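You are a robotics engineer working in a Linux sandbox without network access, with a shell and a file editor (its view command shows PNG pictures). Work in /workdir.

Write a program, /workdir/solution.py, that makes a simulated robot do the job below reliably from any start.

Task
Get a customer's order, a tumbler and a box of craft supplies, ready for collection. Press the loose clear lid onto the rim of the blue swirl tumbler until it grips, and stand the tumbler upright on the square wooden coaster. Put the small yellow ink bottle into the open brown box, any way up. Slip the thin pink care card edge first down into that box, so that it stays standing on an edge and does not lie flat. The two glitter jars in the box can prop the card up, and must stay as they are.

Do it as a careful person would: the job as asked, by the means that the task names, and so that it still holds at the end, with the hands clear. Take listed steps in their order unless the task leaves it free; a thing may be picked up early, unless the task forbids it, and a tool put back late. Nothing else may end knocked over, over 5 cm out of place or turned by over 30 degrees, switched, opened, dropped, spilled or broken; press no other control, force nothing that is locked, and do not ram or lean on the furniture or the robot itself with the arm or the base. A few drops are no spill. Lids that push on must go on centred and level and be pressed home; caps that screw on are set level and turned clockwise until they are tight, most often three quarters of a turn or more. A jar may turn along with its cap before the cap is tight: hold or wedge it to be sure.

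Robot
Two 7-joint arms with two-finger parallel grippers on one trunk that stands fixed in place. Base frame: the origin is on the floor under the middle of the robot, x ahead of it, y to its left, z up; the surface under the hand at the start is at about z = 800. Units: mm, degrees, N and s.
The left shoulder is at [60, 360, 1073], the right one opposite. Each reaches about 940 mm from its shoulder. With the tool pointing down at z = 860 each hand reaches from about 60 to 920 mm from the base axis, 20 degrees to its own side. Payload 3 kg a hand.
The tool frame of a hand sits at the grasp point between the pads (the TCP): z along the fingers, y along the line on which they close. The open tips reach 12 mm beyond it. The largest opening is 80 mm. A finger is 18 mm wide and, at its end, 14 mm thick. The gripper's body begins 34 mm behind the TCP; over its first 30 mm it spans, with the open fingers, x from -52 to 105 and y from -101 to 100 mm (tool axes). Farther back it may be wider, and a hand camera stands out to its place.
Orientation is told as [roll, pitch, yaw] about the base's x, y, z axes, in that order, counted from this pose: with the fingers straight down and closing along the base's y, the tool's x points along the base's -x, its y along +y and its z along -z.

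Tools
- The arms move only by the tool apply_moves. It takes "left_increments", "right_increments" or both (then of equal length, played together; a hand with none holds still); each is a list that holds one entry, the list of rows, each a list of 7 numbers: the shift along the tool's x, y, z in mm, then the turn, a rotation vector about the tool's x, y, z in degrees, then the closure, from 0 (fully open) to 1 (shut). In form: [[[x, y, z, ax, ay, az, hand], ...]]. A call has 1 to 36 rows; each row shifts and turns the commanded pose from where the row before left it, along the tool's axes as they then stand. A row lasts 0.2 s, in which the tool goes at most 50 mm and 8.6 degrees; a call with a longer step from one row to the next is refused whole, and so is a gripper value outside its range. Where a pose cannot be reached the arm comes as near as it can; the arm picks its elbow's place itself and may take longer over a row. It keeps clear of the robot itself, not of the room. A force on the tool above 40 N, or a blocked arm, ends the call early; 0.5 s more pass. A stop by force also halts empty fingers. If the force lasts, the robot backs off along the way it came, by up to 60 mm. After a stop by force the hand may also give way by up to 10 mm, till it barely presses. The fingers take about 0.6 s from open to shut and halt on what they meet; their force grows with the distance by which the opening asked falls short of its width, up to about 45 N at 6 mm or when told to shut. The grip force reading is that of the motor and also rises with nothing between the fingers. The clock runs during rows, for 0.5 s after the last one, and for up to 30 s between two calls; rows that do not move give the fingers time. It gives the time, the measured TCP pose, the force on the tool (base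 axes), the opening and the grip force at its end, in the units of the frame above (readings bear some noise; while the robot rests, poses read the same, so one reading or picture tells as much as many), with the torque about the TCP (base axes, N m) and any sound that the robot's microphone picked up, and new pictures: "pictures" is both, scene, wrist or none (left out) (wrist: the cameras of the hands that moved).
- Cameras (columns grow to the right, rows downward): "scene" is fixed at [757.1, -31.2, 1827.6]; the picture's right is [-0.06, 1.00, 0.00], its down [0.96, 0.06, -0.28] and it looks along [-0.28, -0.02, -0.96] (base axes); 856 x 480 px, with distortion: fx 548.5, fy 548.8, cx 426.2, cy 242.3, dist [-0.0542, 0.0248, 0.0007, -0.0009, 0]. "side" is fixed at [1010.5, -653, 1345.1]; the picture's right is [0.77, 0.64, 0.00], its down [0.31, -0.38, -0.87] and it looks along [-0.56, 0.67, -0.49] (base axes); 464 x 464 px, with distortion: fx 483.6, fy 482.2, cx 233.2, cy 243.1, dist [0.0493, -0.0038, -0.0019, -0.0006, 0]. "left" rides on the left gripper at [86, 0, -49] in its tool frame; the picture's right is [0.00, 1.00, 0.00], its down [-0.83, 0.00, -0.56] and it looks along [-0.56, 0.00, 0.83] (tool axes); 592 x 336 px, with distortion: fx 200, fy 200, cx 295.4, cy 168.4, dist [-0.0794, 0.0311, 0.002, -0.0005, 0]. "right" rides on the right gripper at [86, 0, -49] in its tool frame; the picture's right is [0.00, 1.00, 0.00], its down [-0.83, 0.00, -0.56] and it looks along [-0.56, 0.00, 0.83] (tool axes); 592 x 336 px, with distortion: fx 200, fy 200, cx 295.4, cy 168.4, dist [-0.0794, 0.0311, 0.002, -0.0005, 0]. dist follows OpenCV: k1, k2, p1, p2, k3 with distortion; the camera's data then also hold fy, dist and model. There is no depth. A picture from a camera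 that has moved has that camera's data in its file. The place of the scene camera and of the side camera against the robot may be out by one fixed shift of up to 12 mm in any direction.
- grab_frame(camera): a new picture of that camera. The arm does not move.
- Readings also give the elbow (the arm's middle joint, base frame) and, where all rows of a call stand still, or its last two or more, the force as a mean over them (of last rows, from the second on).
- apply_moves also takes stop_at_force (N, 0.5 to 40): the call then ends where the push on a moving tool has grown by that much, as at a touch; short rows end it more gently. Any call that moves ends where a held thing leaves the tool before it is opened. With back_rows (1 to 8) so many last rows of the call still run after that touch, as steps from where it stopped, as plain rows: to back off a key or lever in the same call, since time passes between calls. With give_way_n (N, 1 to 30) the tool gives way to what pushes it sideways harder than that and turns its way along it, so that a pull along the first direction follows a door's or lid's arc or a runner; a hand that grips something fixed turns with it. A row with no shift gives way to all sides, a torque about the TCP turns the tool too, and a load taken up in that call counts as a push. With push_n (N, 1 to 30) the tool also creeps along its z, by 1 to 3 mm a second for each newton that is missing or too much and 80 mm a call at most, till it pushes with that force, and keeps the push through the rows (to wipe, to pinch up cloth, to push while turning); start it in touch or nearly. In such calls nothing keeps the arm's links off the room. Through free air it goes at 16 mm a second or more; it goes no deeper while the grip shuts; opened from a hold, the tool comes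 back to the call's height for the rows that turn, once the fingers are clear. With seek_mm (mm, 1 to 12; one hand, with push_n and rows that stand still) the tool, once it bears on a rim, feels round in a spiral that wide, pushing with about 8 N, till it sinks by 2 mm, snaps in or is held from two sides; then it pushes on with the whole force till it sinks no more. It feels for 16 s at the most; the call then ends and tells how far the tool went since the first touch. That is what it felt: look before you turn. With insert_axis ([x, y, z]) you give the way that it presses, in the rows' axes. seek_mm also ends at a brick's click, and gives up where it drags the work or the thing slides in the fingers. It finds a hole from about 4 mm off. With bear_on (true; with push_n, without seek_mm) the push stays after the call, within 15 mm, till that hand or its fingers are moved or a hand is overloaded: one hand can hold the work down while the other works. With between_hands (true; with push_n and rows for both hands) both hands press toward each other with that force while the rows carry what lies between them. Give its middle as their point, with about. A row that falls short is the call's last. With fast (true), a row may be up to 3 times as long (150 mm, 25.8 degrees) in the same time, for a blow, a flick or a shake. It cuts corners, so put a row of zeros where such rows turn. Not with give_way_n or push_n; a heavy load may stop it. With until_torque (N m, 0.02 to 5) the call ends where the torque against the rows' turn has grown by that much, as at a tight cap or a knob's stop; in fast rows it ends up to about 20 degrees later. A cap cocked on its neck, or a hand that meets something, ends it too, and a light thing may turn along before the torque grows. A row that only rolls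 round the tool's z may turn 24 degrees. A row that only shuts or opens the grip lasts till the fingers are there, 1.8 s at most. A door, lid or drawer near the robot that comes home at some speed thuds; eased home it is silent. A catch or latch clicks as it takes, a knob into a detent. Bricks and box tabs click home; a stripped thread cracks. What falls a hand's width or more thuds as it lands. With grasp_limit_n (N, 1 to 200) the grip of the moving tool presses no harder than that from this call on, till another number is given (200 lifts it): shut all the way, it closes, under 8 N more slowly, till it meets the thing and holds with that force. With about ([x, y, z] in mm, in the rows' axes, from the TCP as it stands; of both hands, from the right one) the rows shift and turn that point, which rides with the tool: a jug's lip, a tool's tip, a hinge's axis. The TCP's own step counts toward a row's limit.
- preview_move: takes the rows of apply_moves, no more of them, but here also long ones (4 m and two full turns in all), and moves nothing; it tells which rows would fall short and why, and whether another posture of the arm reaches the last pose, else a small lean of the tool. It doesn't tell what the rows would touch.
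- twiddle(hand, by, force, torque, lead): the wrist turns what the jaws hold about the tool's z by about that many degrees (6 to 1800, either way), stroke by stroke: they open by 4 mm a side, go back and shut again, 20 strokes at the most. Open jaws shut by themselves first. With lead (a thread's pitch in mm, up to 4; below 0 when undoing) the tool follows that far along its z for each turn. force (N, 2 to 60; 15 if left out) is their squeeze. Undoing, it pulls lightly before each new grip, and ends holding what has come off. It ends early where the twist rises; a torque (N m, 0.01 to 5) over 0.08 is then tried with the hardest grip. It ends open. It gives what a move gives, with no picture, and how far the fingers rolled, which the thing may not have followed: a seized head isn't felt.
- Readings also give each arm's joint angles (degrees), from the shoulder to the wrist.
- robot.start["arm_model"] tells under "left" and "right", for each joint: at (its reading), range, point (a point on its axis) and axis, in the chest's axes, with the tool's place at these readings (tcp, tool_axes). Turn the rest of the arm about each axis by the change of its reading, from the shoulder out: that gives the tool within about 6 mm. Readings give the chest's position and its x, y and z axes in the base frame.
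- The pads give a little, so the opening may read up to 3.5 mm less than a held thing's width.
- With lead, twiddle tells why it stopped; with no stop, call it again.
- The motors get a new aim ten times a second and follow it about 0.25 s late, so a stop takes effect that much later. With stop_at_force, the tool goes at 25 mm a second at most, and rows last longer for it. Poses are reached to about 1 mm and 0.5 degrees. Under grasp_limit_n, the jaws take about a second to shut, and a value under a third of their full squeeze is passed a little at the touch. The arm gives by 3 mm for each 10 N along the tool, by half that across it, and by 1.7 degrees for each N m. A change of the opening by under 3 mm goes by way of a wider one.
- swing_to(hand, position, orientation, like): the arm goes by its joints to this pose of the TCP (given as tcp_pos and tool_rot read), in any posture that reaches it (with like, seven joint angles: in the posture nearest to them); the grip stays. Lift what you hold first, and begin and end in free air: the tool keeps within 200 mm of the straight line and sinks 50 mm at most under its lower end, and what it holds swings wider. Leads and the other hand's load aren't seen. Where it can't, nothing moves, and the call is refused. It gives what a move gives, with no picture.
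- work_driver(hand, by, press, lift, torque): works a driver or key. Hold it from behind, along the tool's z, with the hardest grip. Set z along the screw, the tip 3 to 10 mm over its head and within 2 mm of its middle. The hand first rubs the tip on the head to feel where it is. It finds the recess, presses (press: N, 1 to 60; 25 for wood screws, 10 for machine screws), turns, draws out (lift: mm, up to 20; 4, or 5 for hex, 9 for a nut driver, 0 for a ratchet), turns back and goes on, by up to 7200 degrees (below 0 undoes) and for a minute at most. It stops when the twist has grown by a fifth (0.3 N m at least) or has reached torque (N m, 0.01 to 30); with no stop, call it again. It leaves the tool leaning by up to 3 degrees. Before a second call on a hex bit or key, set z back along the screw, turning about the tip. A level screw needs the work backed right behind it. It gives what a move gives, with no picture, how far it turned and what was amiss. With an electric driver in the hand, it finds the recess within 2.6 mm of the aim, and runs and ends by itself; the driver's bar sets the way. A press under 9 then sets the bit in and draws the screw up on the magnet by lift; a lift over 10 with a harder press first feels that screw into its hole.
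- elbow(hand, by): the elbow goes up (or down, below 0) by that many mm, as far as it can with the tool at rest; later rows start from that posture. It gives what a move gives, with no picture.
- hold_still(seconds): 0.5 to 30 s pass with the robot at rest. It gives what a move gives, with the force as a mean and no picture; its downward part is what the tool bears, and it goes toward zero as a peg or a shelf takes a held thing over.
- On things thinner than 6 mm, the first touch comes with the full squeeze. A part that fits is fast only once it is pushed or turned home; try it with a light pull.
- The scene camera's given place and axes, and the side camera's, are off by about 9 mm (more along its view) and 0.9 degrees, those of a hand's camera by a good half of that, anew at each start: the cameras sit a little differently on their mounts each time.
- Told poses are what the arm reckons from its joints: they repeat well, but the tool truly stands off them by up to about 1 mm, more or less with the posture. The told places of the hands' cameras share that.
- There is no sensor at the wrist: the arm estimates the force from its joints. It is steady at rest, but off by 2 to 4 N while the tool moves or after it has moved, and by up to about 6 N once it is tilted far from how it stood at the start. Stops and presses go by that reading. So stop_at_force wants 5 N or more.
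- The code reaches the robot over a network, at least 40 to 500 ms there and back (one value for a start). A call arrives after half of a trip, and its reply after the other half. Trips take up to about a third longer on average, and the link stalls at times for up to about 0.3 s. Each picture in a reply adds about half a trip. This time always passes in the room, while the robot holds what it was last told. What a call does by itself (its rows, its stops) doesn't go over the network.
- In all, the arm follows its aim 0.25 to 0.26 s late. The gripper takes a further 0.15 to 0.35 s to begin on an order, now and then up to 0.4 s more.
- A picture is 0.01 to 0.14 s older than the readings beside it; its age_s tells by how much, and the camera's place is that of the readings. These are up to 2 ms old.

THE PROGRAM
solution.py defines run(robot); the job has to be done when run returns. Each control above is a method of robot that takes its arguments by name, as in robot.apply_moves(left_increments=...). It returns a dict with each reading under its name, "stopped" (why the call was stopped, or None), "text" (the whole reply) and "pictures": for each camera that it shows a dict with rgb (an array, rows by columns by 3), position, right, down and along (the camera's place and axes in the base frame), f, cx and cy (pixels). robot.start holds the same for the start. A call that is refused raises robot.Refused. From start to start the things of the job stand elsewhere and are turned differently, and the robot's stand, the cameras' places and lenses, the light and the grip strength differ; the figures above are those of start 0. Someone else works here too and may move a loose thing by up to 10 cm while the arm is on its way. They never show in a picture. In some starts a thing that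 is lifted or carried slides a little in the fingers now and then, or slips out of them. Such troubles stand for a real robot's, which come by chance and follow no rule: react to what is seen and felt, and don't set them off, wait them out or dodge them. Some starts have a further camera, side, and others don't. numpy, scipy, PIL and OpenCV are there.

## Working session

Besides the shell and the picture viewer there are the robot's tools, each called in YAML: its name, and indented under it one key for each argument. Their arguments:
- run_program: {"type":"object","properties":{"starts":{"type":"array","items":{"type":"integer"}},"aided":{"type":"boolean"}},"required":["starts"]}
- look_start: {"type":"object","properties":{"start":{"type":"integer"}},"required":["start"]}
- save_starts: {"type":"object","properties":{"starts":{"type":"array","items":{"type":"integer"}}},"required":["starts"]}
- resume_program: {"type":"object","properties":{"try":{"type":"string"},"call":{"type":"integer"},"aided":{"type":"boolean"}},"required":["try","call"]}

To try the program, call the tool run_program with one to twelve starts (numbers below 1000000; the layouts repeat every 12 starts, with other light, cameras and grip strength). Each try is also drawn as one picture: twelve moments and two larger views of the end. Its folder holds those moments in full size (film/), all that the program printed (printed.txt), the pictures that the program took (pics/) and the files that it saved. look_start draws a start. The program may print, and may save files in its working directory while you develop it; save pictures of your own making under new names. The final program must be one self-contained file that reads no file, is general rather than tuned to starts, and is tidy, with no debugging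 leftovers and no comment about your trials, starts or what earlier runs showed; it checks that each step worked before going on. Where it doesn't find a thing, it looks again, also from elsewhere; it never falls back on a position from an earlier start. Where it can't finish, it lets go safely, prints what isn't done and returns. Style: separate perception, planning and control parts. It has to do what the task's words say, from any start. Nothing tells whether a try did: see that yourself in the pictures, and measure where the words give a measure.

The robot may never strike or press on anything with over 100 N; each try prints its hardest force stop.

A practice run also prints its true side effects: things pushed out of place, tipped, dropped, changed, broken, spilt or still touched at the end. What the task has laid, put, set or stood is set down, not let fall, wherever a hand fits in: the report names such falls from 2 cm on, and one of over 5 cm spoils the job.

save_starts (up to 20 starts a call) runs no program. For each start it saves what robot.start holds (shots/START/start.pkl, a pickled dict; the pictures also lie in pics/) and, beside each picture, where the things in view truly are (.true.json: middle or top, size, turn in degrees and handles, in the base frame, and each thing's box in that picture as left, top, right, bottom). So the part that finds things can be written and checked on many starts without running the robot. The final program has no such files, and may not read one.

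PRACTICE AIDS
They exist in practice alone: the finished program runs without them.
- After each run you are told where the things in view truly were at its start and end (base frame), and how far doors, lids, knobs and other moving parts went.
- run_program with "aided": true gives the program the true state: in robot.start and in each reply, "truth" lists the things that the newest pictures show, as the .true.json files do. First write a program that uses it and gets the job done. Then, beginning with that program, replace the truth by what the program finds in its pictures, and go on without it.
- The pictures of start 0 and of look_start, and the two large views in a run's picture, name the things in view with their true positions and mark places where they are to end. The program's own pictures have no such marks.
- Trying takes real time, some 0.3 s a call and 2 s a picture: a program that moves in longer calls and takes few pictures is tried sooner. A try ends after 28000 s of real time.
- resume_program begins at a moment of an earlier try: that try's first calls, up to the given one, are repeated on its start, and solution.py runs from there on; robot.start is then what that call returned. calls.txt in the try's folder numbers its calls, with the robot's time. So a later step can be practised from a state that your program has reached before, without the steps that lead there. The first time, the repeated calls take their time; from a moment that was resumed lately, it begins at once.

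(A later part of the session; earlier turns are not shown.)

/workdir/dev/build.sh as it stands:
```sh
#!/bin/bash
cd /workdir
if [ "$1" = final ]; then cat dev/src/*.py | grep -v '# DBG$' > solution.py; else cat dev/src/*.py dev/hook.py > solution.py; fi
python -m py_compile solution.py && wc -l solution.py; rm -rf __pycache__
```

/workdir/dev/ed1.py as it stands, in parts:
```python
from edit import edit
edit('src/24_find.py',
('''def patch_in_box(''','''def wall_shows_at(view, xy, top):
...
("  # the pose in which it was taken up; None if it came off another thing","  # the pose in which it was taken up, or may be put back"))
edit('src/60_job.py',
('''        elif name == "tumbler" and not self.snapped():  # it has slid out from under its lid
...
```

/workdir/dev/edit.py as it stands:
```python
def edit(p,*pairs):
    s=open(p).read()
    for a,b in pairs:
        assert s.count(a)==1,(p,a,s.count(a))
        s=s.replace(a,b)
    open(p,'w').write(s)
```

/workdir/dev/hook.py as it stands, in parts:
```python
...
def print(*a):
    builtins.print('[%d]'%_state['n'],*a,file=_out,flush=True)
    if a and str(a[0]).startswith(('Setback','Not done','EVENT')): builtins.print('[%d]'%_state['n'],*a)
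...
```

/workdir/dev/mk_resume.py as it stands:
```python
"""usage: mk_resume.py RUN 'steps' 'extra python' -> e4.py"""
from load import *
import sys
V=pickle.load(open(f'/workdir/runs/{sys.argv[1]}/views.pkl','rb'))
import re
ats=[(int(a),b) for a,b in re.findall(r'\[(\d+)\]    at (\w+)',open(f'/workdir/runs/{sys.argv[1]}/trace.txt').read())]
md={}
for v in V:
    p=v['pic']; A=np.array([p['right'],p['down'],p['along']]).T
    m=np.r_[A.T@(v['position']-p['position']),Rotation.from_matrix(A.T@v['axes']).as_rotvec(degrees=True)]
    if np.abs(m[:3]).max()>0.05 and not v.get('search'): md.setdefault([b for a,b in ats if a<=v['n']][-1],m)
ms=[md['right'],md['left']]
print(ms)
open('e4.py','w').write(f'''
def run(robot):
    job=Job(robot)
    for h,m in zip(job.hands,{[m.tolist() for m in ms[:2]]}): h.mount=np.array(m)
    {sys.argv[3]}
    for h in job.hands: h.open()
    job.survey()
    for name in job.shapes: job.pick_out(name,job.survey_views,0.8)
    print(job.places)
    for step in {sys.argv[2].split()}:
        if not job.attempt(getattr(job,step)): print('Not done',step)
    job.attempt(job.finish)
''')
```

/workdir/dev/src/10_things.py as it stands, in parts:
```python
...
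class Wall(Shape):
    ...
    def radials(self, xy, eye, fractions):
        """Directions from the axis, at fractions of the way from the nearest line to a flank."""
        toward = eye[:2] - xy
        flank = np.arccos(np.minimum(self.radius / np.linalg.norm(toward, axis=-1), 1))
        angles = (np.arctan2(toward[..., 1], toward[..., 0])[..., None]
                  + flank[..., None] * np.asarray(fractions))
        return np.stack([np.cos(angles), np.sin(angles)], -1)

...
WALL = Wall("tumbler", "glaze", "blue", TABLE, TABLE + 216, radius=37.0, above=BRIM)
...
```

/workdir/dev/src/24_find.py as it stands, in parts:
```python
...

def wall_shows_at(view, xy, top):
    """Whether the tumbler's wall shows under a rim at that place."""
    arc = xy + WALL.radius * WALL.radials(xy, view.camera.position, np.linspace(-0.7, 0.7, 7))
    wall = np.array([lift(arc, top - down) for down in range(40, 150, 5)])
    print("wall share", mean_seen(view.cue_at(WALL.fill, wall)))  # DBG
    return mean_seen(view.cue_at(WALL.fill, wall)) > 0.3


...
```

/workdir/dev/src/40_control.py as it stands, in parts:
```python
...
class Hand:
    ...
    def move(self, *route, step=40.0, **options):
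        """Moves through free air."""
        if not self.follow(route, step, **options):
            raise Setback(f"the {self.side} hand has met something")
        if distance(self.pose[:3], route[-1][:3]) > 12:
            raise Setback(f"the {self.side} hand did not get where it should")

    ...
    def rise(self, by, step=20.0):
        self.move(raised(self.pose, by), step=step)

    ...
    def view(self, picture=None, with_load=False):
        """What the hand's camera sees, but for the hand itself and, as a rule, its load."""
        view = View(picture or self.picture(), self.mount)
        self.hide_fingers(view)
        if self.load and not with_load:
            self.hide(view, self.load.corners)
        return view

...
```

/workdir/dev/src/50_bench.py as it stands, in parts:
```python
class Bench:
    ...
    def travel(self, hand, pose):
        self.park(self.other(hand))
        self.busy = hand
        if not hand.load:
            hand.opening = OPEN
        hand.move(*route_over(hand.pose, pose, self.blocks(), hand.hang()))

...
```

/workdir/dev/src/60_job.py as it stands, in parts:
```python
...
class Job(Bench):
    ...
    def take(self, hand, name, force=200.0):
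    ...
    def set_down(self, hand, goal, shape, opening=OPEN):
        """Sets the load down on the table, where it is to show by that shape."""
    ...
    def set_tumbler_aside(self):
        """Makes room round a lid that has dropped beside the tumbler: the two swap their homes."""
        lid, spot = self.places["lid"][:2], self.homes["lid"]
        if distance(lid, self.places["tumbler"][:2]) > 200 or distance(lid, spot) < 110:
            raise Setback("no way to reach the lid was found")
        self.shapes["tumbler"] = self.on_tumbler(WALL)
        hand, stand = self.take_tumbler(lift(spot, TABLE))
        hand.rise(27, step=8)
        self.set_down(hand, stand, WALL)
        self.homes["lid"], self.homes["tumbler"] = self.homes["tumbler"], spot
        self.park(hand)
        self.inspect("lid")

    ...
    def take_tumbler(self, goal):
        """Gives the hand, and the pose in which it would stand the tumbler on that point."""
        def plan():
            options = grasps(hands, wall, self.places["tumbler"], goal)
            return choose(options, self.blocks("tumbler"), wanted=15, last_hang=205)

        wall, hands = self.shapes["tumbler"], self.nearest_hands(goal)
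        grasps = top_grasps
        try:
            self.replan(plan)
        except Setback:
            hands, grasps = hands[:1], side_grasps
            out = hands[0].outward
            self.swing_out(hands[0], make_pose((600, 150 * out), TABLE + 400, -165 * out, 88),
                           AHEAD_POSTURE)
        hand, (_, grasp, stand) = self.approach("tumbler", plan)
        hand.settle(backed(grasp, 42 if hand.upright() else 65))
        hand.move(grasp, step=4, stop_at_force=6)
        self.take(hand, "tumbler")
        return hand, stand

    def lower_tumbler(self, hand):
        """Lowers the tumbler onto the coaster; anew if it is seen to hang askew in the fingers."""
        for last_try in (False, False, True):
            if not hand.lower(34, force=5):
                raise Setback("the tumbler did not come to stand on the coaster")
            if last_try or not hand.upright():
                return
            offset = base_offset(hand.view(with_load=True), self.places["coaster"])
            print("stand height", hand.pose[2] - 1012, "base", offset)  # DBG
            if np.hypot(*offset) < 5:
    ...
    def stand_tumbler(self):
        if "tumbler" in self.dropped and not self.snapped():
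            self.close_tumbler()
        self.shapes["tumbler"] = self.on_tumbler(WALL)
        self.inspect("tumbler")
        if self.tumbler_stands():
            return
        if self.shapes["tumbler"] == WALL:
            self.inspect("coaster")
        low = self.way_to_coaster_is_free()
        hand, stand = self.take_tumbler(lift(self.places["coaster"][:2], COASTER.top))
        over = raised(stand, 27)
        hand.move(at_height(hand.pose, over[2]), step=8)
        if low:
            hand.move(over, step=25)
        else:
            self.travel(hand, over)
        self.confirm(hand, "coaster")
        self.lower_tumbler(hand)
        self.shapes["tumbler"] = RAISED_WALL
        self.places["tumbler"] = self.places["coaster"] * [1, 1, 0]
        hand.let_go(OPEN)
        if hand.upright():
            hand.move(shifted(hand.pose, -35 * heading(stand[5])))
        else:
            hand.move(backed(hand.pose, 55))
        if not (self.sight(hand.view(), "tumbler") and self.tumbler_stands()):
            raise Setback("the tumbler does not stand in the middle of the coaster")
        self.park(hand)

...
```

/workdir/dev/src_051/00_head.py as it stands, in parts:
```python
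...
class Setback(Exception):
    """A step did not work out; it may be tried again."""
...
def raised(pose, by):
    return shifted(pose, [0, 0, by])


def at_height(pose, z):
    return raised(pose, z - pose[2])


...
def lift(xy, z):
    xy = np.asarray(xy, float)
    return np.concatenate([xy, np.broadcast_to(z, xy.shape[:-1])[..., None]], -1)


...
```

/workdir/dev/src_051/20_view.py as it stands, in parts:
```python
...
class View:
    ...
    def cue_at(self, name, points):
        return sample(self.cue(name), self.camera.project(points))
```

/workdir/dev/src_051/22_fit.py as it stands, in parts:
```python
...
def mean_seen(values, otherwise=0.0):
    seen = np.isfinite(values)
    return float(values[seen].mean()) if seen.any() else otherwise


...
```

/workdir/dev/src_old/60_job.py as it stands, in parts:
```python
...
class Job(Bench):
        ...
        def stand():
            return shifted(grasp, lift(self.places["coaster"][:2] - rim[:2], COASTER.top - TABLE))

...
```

View /workdir/dev/m.png

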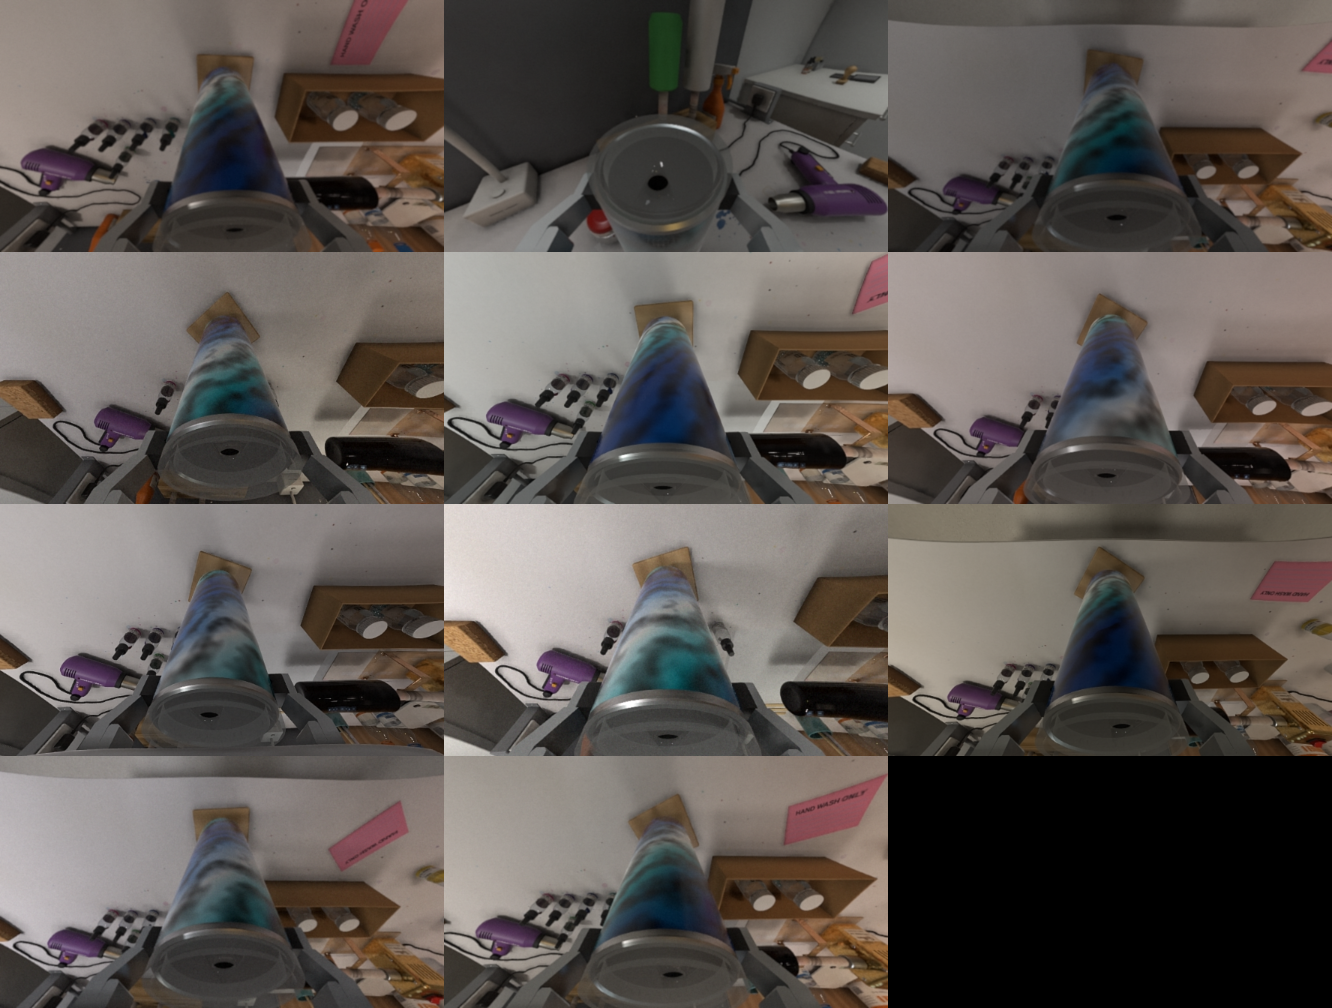

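```bash
cd /workdir/dev; cat > /tmp/ed.py <<'EOF'
from edit import edit
edit('src/24_find.py',('''def wall_shows_at(view, xy, top):
    """Whether the tumbler's wall shows under a rim at that place."""
    arc = xy + WALL.radius * WALL.radials(xy, view.camera.position, np.linspace(-0.7, 0.7, 7))
    wall = np.array([lift(arc, top - down) for down in range(40, 150, 5)])
    print("wall share", mean_seen(view.cue_at(WALL.fill, wall)))  # DBG
    return mean_seen(view.cue_at(WALL.fill, wall)) > 0.3
''','''def wall_profile(view, cue, xy, heights):
    """The cue's mean at each of the heights, on the near side of a tumbler over that spot."""
    arc = xy + WALL.radius * WALL.radials(xy, view.camera.position, np.linspace(-0.7, 0.7, 15))
    rows = view.cue_at(cue, np.array([lift(arc, z) for z in heights]))
    return np.array([mean_seen(row, np.nan) for row in rows])


def wall_shows_at(view, xy, top):
    """Whether the tumbler's wall shows under a rim at that place."""
    return mean_seen(wall_profile(view, WALL.fill, xy, top - np.arange(40, 150, 5))) > 0.3


def wall_sag(view, xy, top):
    """How far under that height the upper end of the tumbler's wall shows."""
    depths = np.arange(-12.0, 40.0)
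    profile = wall_profile(view, WALL.cue, xy, top - depths)
    return depths[3 + np.argmax(np.nan_to_num(profile[6:] - profile[:-6]))]
'''))
edit('src/60_job.py',('''        self.take(hand, "tumbler")
        return hand, stand
''','''        self.take(hand, "tumbler")
        self.lift_tumbler(hand, max(stand[2] - grasp[2], 0) + 27)
        return hand, stand

    def lift_tumbler(self, hand, by):
        xy, top = self.places["tumbler"][:2], self.shapes["tumbler"].top
        before = wall_sag(hand.view(with_load=True), xy, top)
        hand.rise(by, step=8)
        print("sag", before, wall_sag(hand.view(with_load=True), xy, top + by))  # DBG
        if wall_sag(hand.view(with_load=True), xy, top + by) > before + 7:
            raise Setback("the tumbler has slid in the fingers")
'''),('''        """Gives the hand, and the pose in which it would stand the tumbler on that point."""
''','''        """Takes the tumbler and lifts it a little. Gives the hand, and the pose in which it would
        stand the tumbler on that point."""
'''),('''        hand.rise(27, step=8)
        self.set_down(hand, stand, WALL)
''','''        self.set_down(hand, stand, WALL)
'''),('''        over = raised(stand, 27)
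        hand.move(at_height(hand.pose, over[2]), step=8)
        if low:
            hand.move(over, step=25)
        else:
            self.travel(hand, over)
''','''        if low:
            hand.move(raised(stand, 27), step=25)
        else:
            self.travel(hand, raised(stand, 27))
'''))
EOF
PYTHONPATH=. python /tmp/ed.py; sed -i '/print("sag", before/d' src/60_job.py; cat >> hook.py <<'EOF'
_sag=wall_sag
def wall_sag(view,xy,top):
    r=_sag(view,xy,top); t=_true.get('tumbler'); print('   sag',r,'true',None if t is None else top-t[2]-108); return r
EOF
python mk_resume.py 077_start164 'stand_tumbler' "job.lid_on=True; job.sounds.append('snap'); job.homes['lid']=np.array([540.,-100]); job.shapes['tumbler']=WALL"; ./build.sh
```

```text
[array([  1.01,   7.56, -10.59,   0.37,   0.15,   0.34]), array([-0.77, -1.93,  0.88,  0.14,  0.08, -0.  ])]
2238 solution.py
```

run_program:
  starts: [164,159,157]
  aided: true

```text
start 164: the program ran to its end; ended at 510 s after 312 calls; force stops 0; side effects: none; picture: runs/078_start164/film.png
truly, at the start (base frame, mm): blue swirl tumbler middle [522.0, -212.0, 908.0], turned 37.0 degrees; wooden coaster middle [657.0, -447.0, 806.0], turned -123.0 degrees; yellow ink bottle middle [620.0, 240.0, 843.0], turned 0.0 degrees; packing box middle [700.0, 0.0, 844.0], turned -90.0 degrees; care card middle [513.0, 231.0, 801.0], turned -47.0 degrees; gift carton top [700.0, 0.0, 804.0], turned -90.0 degrees; lid middle [700.0, 45.0, 887.0], turned -90.0 degrees; ink bottle cap middle [620.0, 240.0, 873.0], turned 0.0 degrees; lid middle [700.0, -45.0, 887.0], turned -90.0 degrees; glitter jar middle [700.0, 45.0, 847.0], turned -90.0 degrees; glitter jar middle [700.0, -45.0, 847.0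], turned -90.0 degrees; tumbler lid middle [540.0, -100.0, 807.0], turned -90.0 degrees; ink bottle cap middle [761.0, -351.0, 873.0], turned -71.0 degrees; turner arm middle [900.0, 95.0, 896.0], turned 90.0 degrees; ink bottle cap middle [765.0, -296.0, 873.0], turned -86.0 degrees; ink bottle cap middle [760.0, -408.0, 873.0], turned -70.0 degrees
truly, at the end (base frame, mm): blue swirl tumbler middle [656.0, -447.0, 920.0], turned 38.0 degrees; wooden coaster middle [657.0, -447.0, 806.0], turned -123.0 degrees; yellow ink bottle middle [703.0, 94.0, 847.0], turned 2.0 degrees; packing box middle [700.0, 0.0, 844.0], turned -90.0 degrees; care card middle [675.0, 11.0, 866.0], turned -178.0 degrees; gift carton top [700.0, 0.0, 804.0], turned -90.0 degrees; tumbler lid middle [657.0, -447.0, 1030.0], turned -90.0 degrees
truly, parts that move: turner switch turns from -12 (shut) to 12 (open) degrees: -12 at the start, -12 to -12 on the way, -12 at the end; drive socket turns from 0 (shut) to 360 (open) degrees: 0 at the start, 0 to 0 on the way, 0 at the end
[184] EVENT moved card [513. 231. 801. -47.   0.] [604. 257. 801. -47.   0.]  in left [85.1 42.4 25.1] w 79.7
[186] Setback: the card has been moved.

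start 159: the program ran to its end; ended at 324 s after 234 calls; force stops 0; side effects: none; picture: runs/078_start159/film.png
truly, at the start (base frame, mm): blue swirl tumbler middle [546.0, -286.0, 908.0], turned 21.0 degrees; wooden coaster middle [634.0, -449.0, 806.0], turned -140.0 degrees; yellow ink bottle middle [620.0, 190.0, 843.0], turned 0.0 degrees; packing box middle [700.0, -50.0, 844.0], turned -90.0 degrees; care card middle [505.0, 120.0, 801.0], turned 18.0 degrees; gift carton top [700.0, -50.0, 804.0], turned -90.0 degrees; ink bottle cap middle [620.0, 190.0, 873.0], turned 0.0 degrees; lid middle [700.0, -5.0, 887.0], turned -90.0 degrees; ink bottle cap middle [761.0, -401.0, 873.0], turned -71.0 degrees; ink bottle cap middle [765.0, -346.0, 873.0], turned -86.0 degrees; ink bottle cap middle [761.0, -458.0, 873.0], turned -70.0 degrees; glitter jar middle [700.0, -5.0, 847.0], turned -90.0 degrees; lid middle [700.0, -95.0, 887.0], turned -90.0 degrees
truly, at the end (base frame, mm): blue swirl tumbler middle [633.0, -451.0, 920.0], turned 33.0 degrees; wooden coaster middle [634.0, -449.0, 806.0], turned -140.0 degrees; yellow ink bottle middle [701.0, 44.0, 847.0], turned 0.0 degrees; packing box middle [700.0, -50.0, 844.0], turned -90.0 degrees; care card middle [675.0, -50.0, 866.0], turned 180.0 degrees; gift carton top [700.0, -50.0, 804.0], turned -90.0 degrees; tumbler lid middle [633.0, -451.0, 1030.0], turned -78.0 degrees
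truly, parts that move: turner switch turns from -12 (shut) to 12 (open) degrees: -12 at the start, -12 to -12 on the way, -12 at the end; drive socket turns from 0 (shut) to 360 (open) degrees: 0 at the start, 0 to 0 on the way, 0 at the end
[103] Setback: the tumbler has slid in the fingers.

start 157: the program ran to its end; ended at 456 s after 274 calls; force stops 0; side effects: none; picture: runs/078_start157/film.png
truly, at the start (base frame, mm): blue swirl tumbler middle [525.0, 62.0, 908.0], turned 29.0 degrees; wooden coaster middle [940.0, -269.0, 806.0], turned -126.0 degrees; yellow ink bottle middle [570.0, 290.0, 843.0], turned 0.0 degrees; packing box middle [650.0, 50.0, 844.0], turned -90.0 degrees; care card middle [470.0, 257.0, 801.0], turned 134.0 degrees; gift carton top [650.0, 50.0, 804.0], turned -90.0 degrees; lid middle [650.0, 5.0, 887.0], turned -90.0 degrees; ink bottle cap middle [570.0, 290.0, 873.0], turned 0.0 degrees; ink bottle cap middle [715.0, -246.0, 873.0], turned -86.0 degrees; ink bottle cap middle [711.0, -301.0, 873.0], turned -71.0 degrees; glitter jar middle [650.0, 5.0, 847.0], turned -90.0 degrees; lid middle [650.0, 95.0, 887.0], turned -90.0 degrees; tumbler lid middle [490.0, -50.0, 807.0], turned -90.0 degrees; white ink bottle middle [715.0, -246.0, 843.0], turned -86.0 degrees; ink bottle cap middle [710.0, -358.0, 873.0], turned -70.0 degrees; ink bottle cap middle [797.0, -273.0, 873.0], turned -89.0 degrees
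truly, at the end (base frame, mm): blue swirl tumbler middle [943.0, -270.0, 920.0], turned -7.0 degrees; wooden coaster middle [940.0, -269.0, 806.0], turned -126.0 degrees; yellow ink bottle middle [651.0, 147.0, 847.0], turned 104.0 degrees; packing box middle [650.0, 50.0, 844.0], turned -90.0 degrees; care card middle [625.0, 49.0, 866.0], turned -1.0 degrees; gift carton top [650.0, 50.0, 804.0], turned -90.0 degrees; ink bottle cap middle [712.0, -476.0, 873.0], turned -106.0 degrees; ink bottle cap middle [713.0, -419.0, 873.0], turned -90.0 degrees; ink bottle cap middle [710.0, -358.0, 873.0], turned -70.0 degrees
truly, parts that move: turner switch turns from -12 (shut) to 12 (open) degrees: -12 at the start, -12 to -12 on the way, -12 at the end; drive socket turns from 0 (shut) to 360 (open) degrees: 0 at the start, 0 to 0 on the way, 0 at the end; dial turns from 0 (shut) to 355 (open) degrees: 0 at the start, 0 to 0 on the way, 0 at the end
```

```bash
cd /workdir; grep -H " sag " runs/078_*/trace.txt; awk -F'[][]' '$2>=96 && $2<=135' runs/078_start159/trace.txt | grep "true" | cut -c1-130; grep -h "card turn" runs/077_*/trace.txt | sort | uniq -c | head; grep "true card" runs/077_start15[68]/trace.txt | tail -22 | cut -c1-140
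```

```text
runs/078_start157/trace.txt:[122]    sag -9.0 true 0.0
runs/078_start157/trace.txt:[125]    sag -8.0 true 0.0
runs/078_start159/trace.txt:[100]    sag 1.0 true 0.0
runs/078_start159/trace.txt:[103]    sag 14.0 true 12.0
runs/078_start159/trace.txt:[126]    sag 1.0 true 0.0
runs/078_start159/trace.txt:[129]    sag 2.0 true 0.0
runs/078_start164/trace.txt:[111]    sag 1.0 true 0.0
runs/078_start164/trace.txt:[114]    sag 1.0 true 0.0
[100]    sag 1.0 true 0.0
[101]       true tumbler [ 545. -286.  935.   22.    0.]  in right [  1.1  -0.2 103.9] w 72.5
[101]       true lid [ 545. -286. 1044.  -90.    0.]  in right [ 1.6  0.2 -5.1] w 72.5
[103]    sag 14.0 true 12.0
[104]       true tumbler [ 544. -286.  924.   22.    0.]  in right [  1.1  -0.3 103.9] w 72.5
[104]       true lid [ 544. -286. 1033.  -90.    0.]  in right [ 1.6  0.1 -5.1] w 72.5
[105]       true tumbler [ 544. -285.  909.   22.    0.]  in right [  1.6   0.2 103.6] w 72.5
[105]       true lid [ 545. -285. 1018.  -89.    0.]  in right [ 1.1  0.6 -5.4] w 72.5
[106]       true tumbler [ 544. -282.  908.   20.    0.]  in right [  1.7   3.3 104.4] w 79.9
[106]       true lid [ 544. -282. 1018.  -91.    0.]  in right [ 2.2  3.5 -5.6] w 79.9
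[107]       true tumbler [ 539. -279.  908.   33.    0.]  in right [-38.7   5.7 104.2] w 79.9
[107]       true lid [ 539. -279. 1018.  -79.    0.]  in right [-38.1   6.1  -5.8] w 79.9
[126]    sag 1.0 true 0.0
[127]       true tumbler [ 539. -278.  947.   33.    0.]  in right [ 0.1 -0.2 92.5] w 73.2
[127]       true lid [ 538. -278. 1057.  -79.    0.]  in right [  0.7   0.4 -17.5] w 73.2
[129]    sag 2.0 true 0.0
[130]       true tumbler [ 633. -449.  947.   32.    0.]  in right [ 0.8 -0.2 92.6] w 73.2
[130]       true lid [ 633. -448. 1057.  -79.    0.]  in right [  0.6   0.6 -17.4] w 73.2
[133]       true tumbler [ 633. -450.  921.   32.    0.]  in right [ 1.  -0.4 91.8] w 73.2
[133]       true lid [ 633. -449. 1030.  -79.    0.]  in right [  0.8   0.2 -17.2] w 73.2
      1 [193] card turn [142.9  45.6 220.    0.    0.    0. ]
      1 [220] card turn [125.7  81.9 220.    0.    0.    0. ]
      1 [239] card turn [133.5  68.3 220.    0.    0.    0. ]
      1 [242] card turn [130.7  73.6 220.    0.    0.    0. ]
      1 [246] card turn [143.1  45.1 220.    0.    0.    0. ]
      1 [255] card turn [131.4  72.3 220.    0.    0.    0. ]
      1 [258] card turn [136.9  61.2 220.    0.    0.    0. ]
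      1 [274] card turn [141.5  49.8 220.    0.    0.    0. ]
      1 [291] card turn [144.1  41.6 220.    0.    0.    0. ]
      1 [309] card turn [132.6  70.2 220.    0.    0.    0. ]
runs/077_start156/trace.txt:[204]       true card [ 575.  112.  801. -163.    0.]  in left [-4.4 -1.3 13.3] w 79.6
runs/077_start156/trace.txt:[218]       true card [ 533.  112.  801. -163.    0.]  in left [12.1 -6.8 13.5] w 30.0
runs/077_start156/trace.txt:[232]       true card [ 525.  113.  801. -163.    0.]  in left [24.8 -1.5 13.3] w 29.6
runs/077_start156/trace.txt:[246]       true card [ 524.  113.  841. -163.    0.]  in left [-1.2  0.3 48.5] w 2.0
runs/077_start156/trace.txt:[247]       true card [ 668.  156. 1022. -163.    0.]  in left [-1.8  0.5 48. ] w 2.0
runs/077_start156/trace.txt:[248]       true card [ 645.  152. 1023.  172.   89.]  in left [-1.   0.  47.9] w 2.0
runs/077_start156/trace.txt:[249]       true card [700.   0. 984. 177.  84.]  in left [-0.4 -0.3 47.3] w 2.0
runs/077_start156/trace.txt:[254]       true card [701. -12. 992. 178.  84.]  in left [-1.2  0.6 47.8] w 2.0
runs/077_start156/trace.txt:[255]       true card [711. -12. 888. 177.  84.]  in left [-0.4 -0.2 47.9] w 2.0
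runs/077_start156/trace.txt:[256]       true card [ 708.  -13.  866. -180.   80.]  in left [-1.4 -5.6 69.5] w 39.8
runs/077_start158/trace.txt:[189]       true card [524. 186. 801. -98.   0.]  in left [25.5  8.7 13.3] w 29.2
runs/077_start158/trace.txt:[203]       true card [ 522.  196.  801. -136.    0.]  in left [ 9.7 -2.3 13.4] w 79.6
runs/077_start158/trace.txt:[217]       true card [ 525.  191.  801. -152.    0.]  in left [ 7.6 -0.3 13.4] w 79.6
runs/077_start158/trace.txt:[231]       true card [ 525.  188.  801. -157.    0.]  in left [ 2.6 -0.9 13.4] w 79.6
runs/077_start158/trace.txt:[245]       true card [ 479.  185.  801. -156.    0.]  in left [17.7 -4.9 13.2] w 29.6
runs/077_start158/trace.txt:[258]       true card [ 478.  185.  842. -156.    1.]  in left [-1.   0.4 50.2] w 1.6
runs/077_start158/trace.txt:[259]       true card [ 615.  245. 1022. -156.    1.]  in left [-0.7  0.9 50.3] w 1.6
runs/077_start158/trace.txt:[260]       true card [ 592.  236. 1019.  172.   89.]  in left [-0.4  0.8 50.6] w 1.6
runs/077_start158/trace.txt:[261]       true card [679.   2. 983.  -2.  95.]  in left [-0.3  0.5 50.2] w 1.6
runs/077_start158/trace.txt:[266]       true card [679.   8. 979.  -1.  95.]  in left [-1.   0.6 49.8] w 1.6
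runs/077_start158/trace.txt:[267]       true card [669.   8. 874.   3.  95.]  in left [-0.4  1.1 50.4] w 1.6
runs/077_start158/trace.txt:[268]       true card [676.   8. 866.   5. 104.]  in left [-0.2  8.9 57.9] w 39.6
```

```bash
cd /workdir; dev/build.sh final; awk 'length>100' solution.py | wc -l; grep -n "print(\|DBG\|\.force\b" solution.py; python -m pyflakes solution.py 2>&1 | head; cp solution.py dev/final_079.py; rm -rf dev/src_079; cp -r dev/src dev/src_079
```

```text
2155 solution.py
0
1617:                print(f"Setback: {setback}.")
2153:            print(f"Not done: {name}.")
2155:        print("Not done: drawing the hands clear.")
python3.13: No module named pyflakes
```

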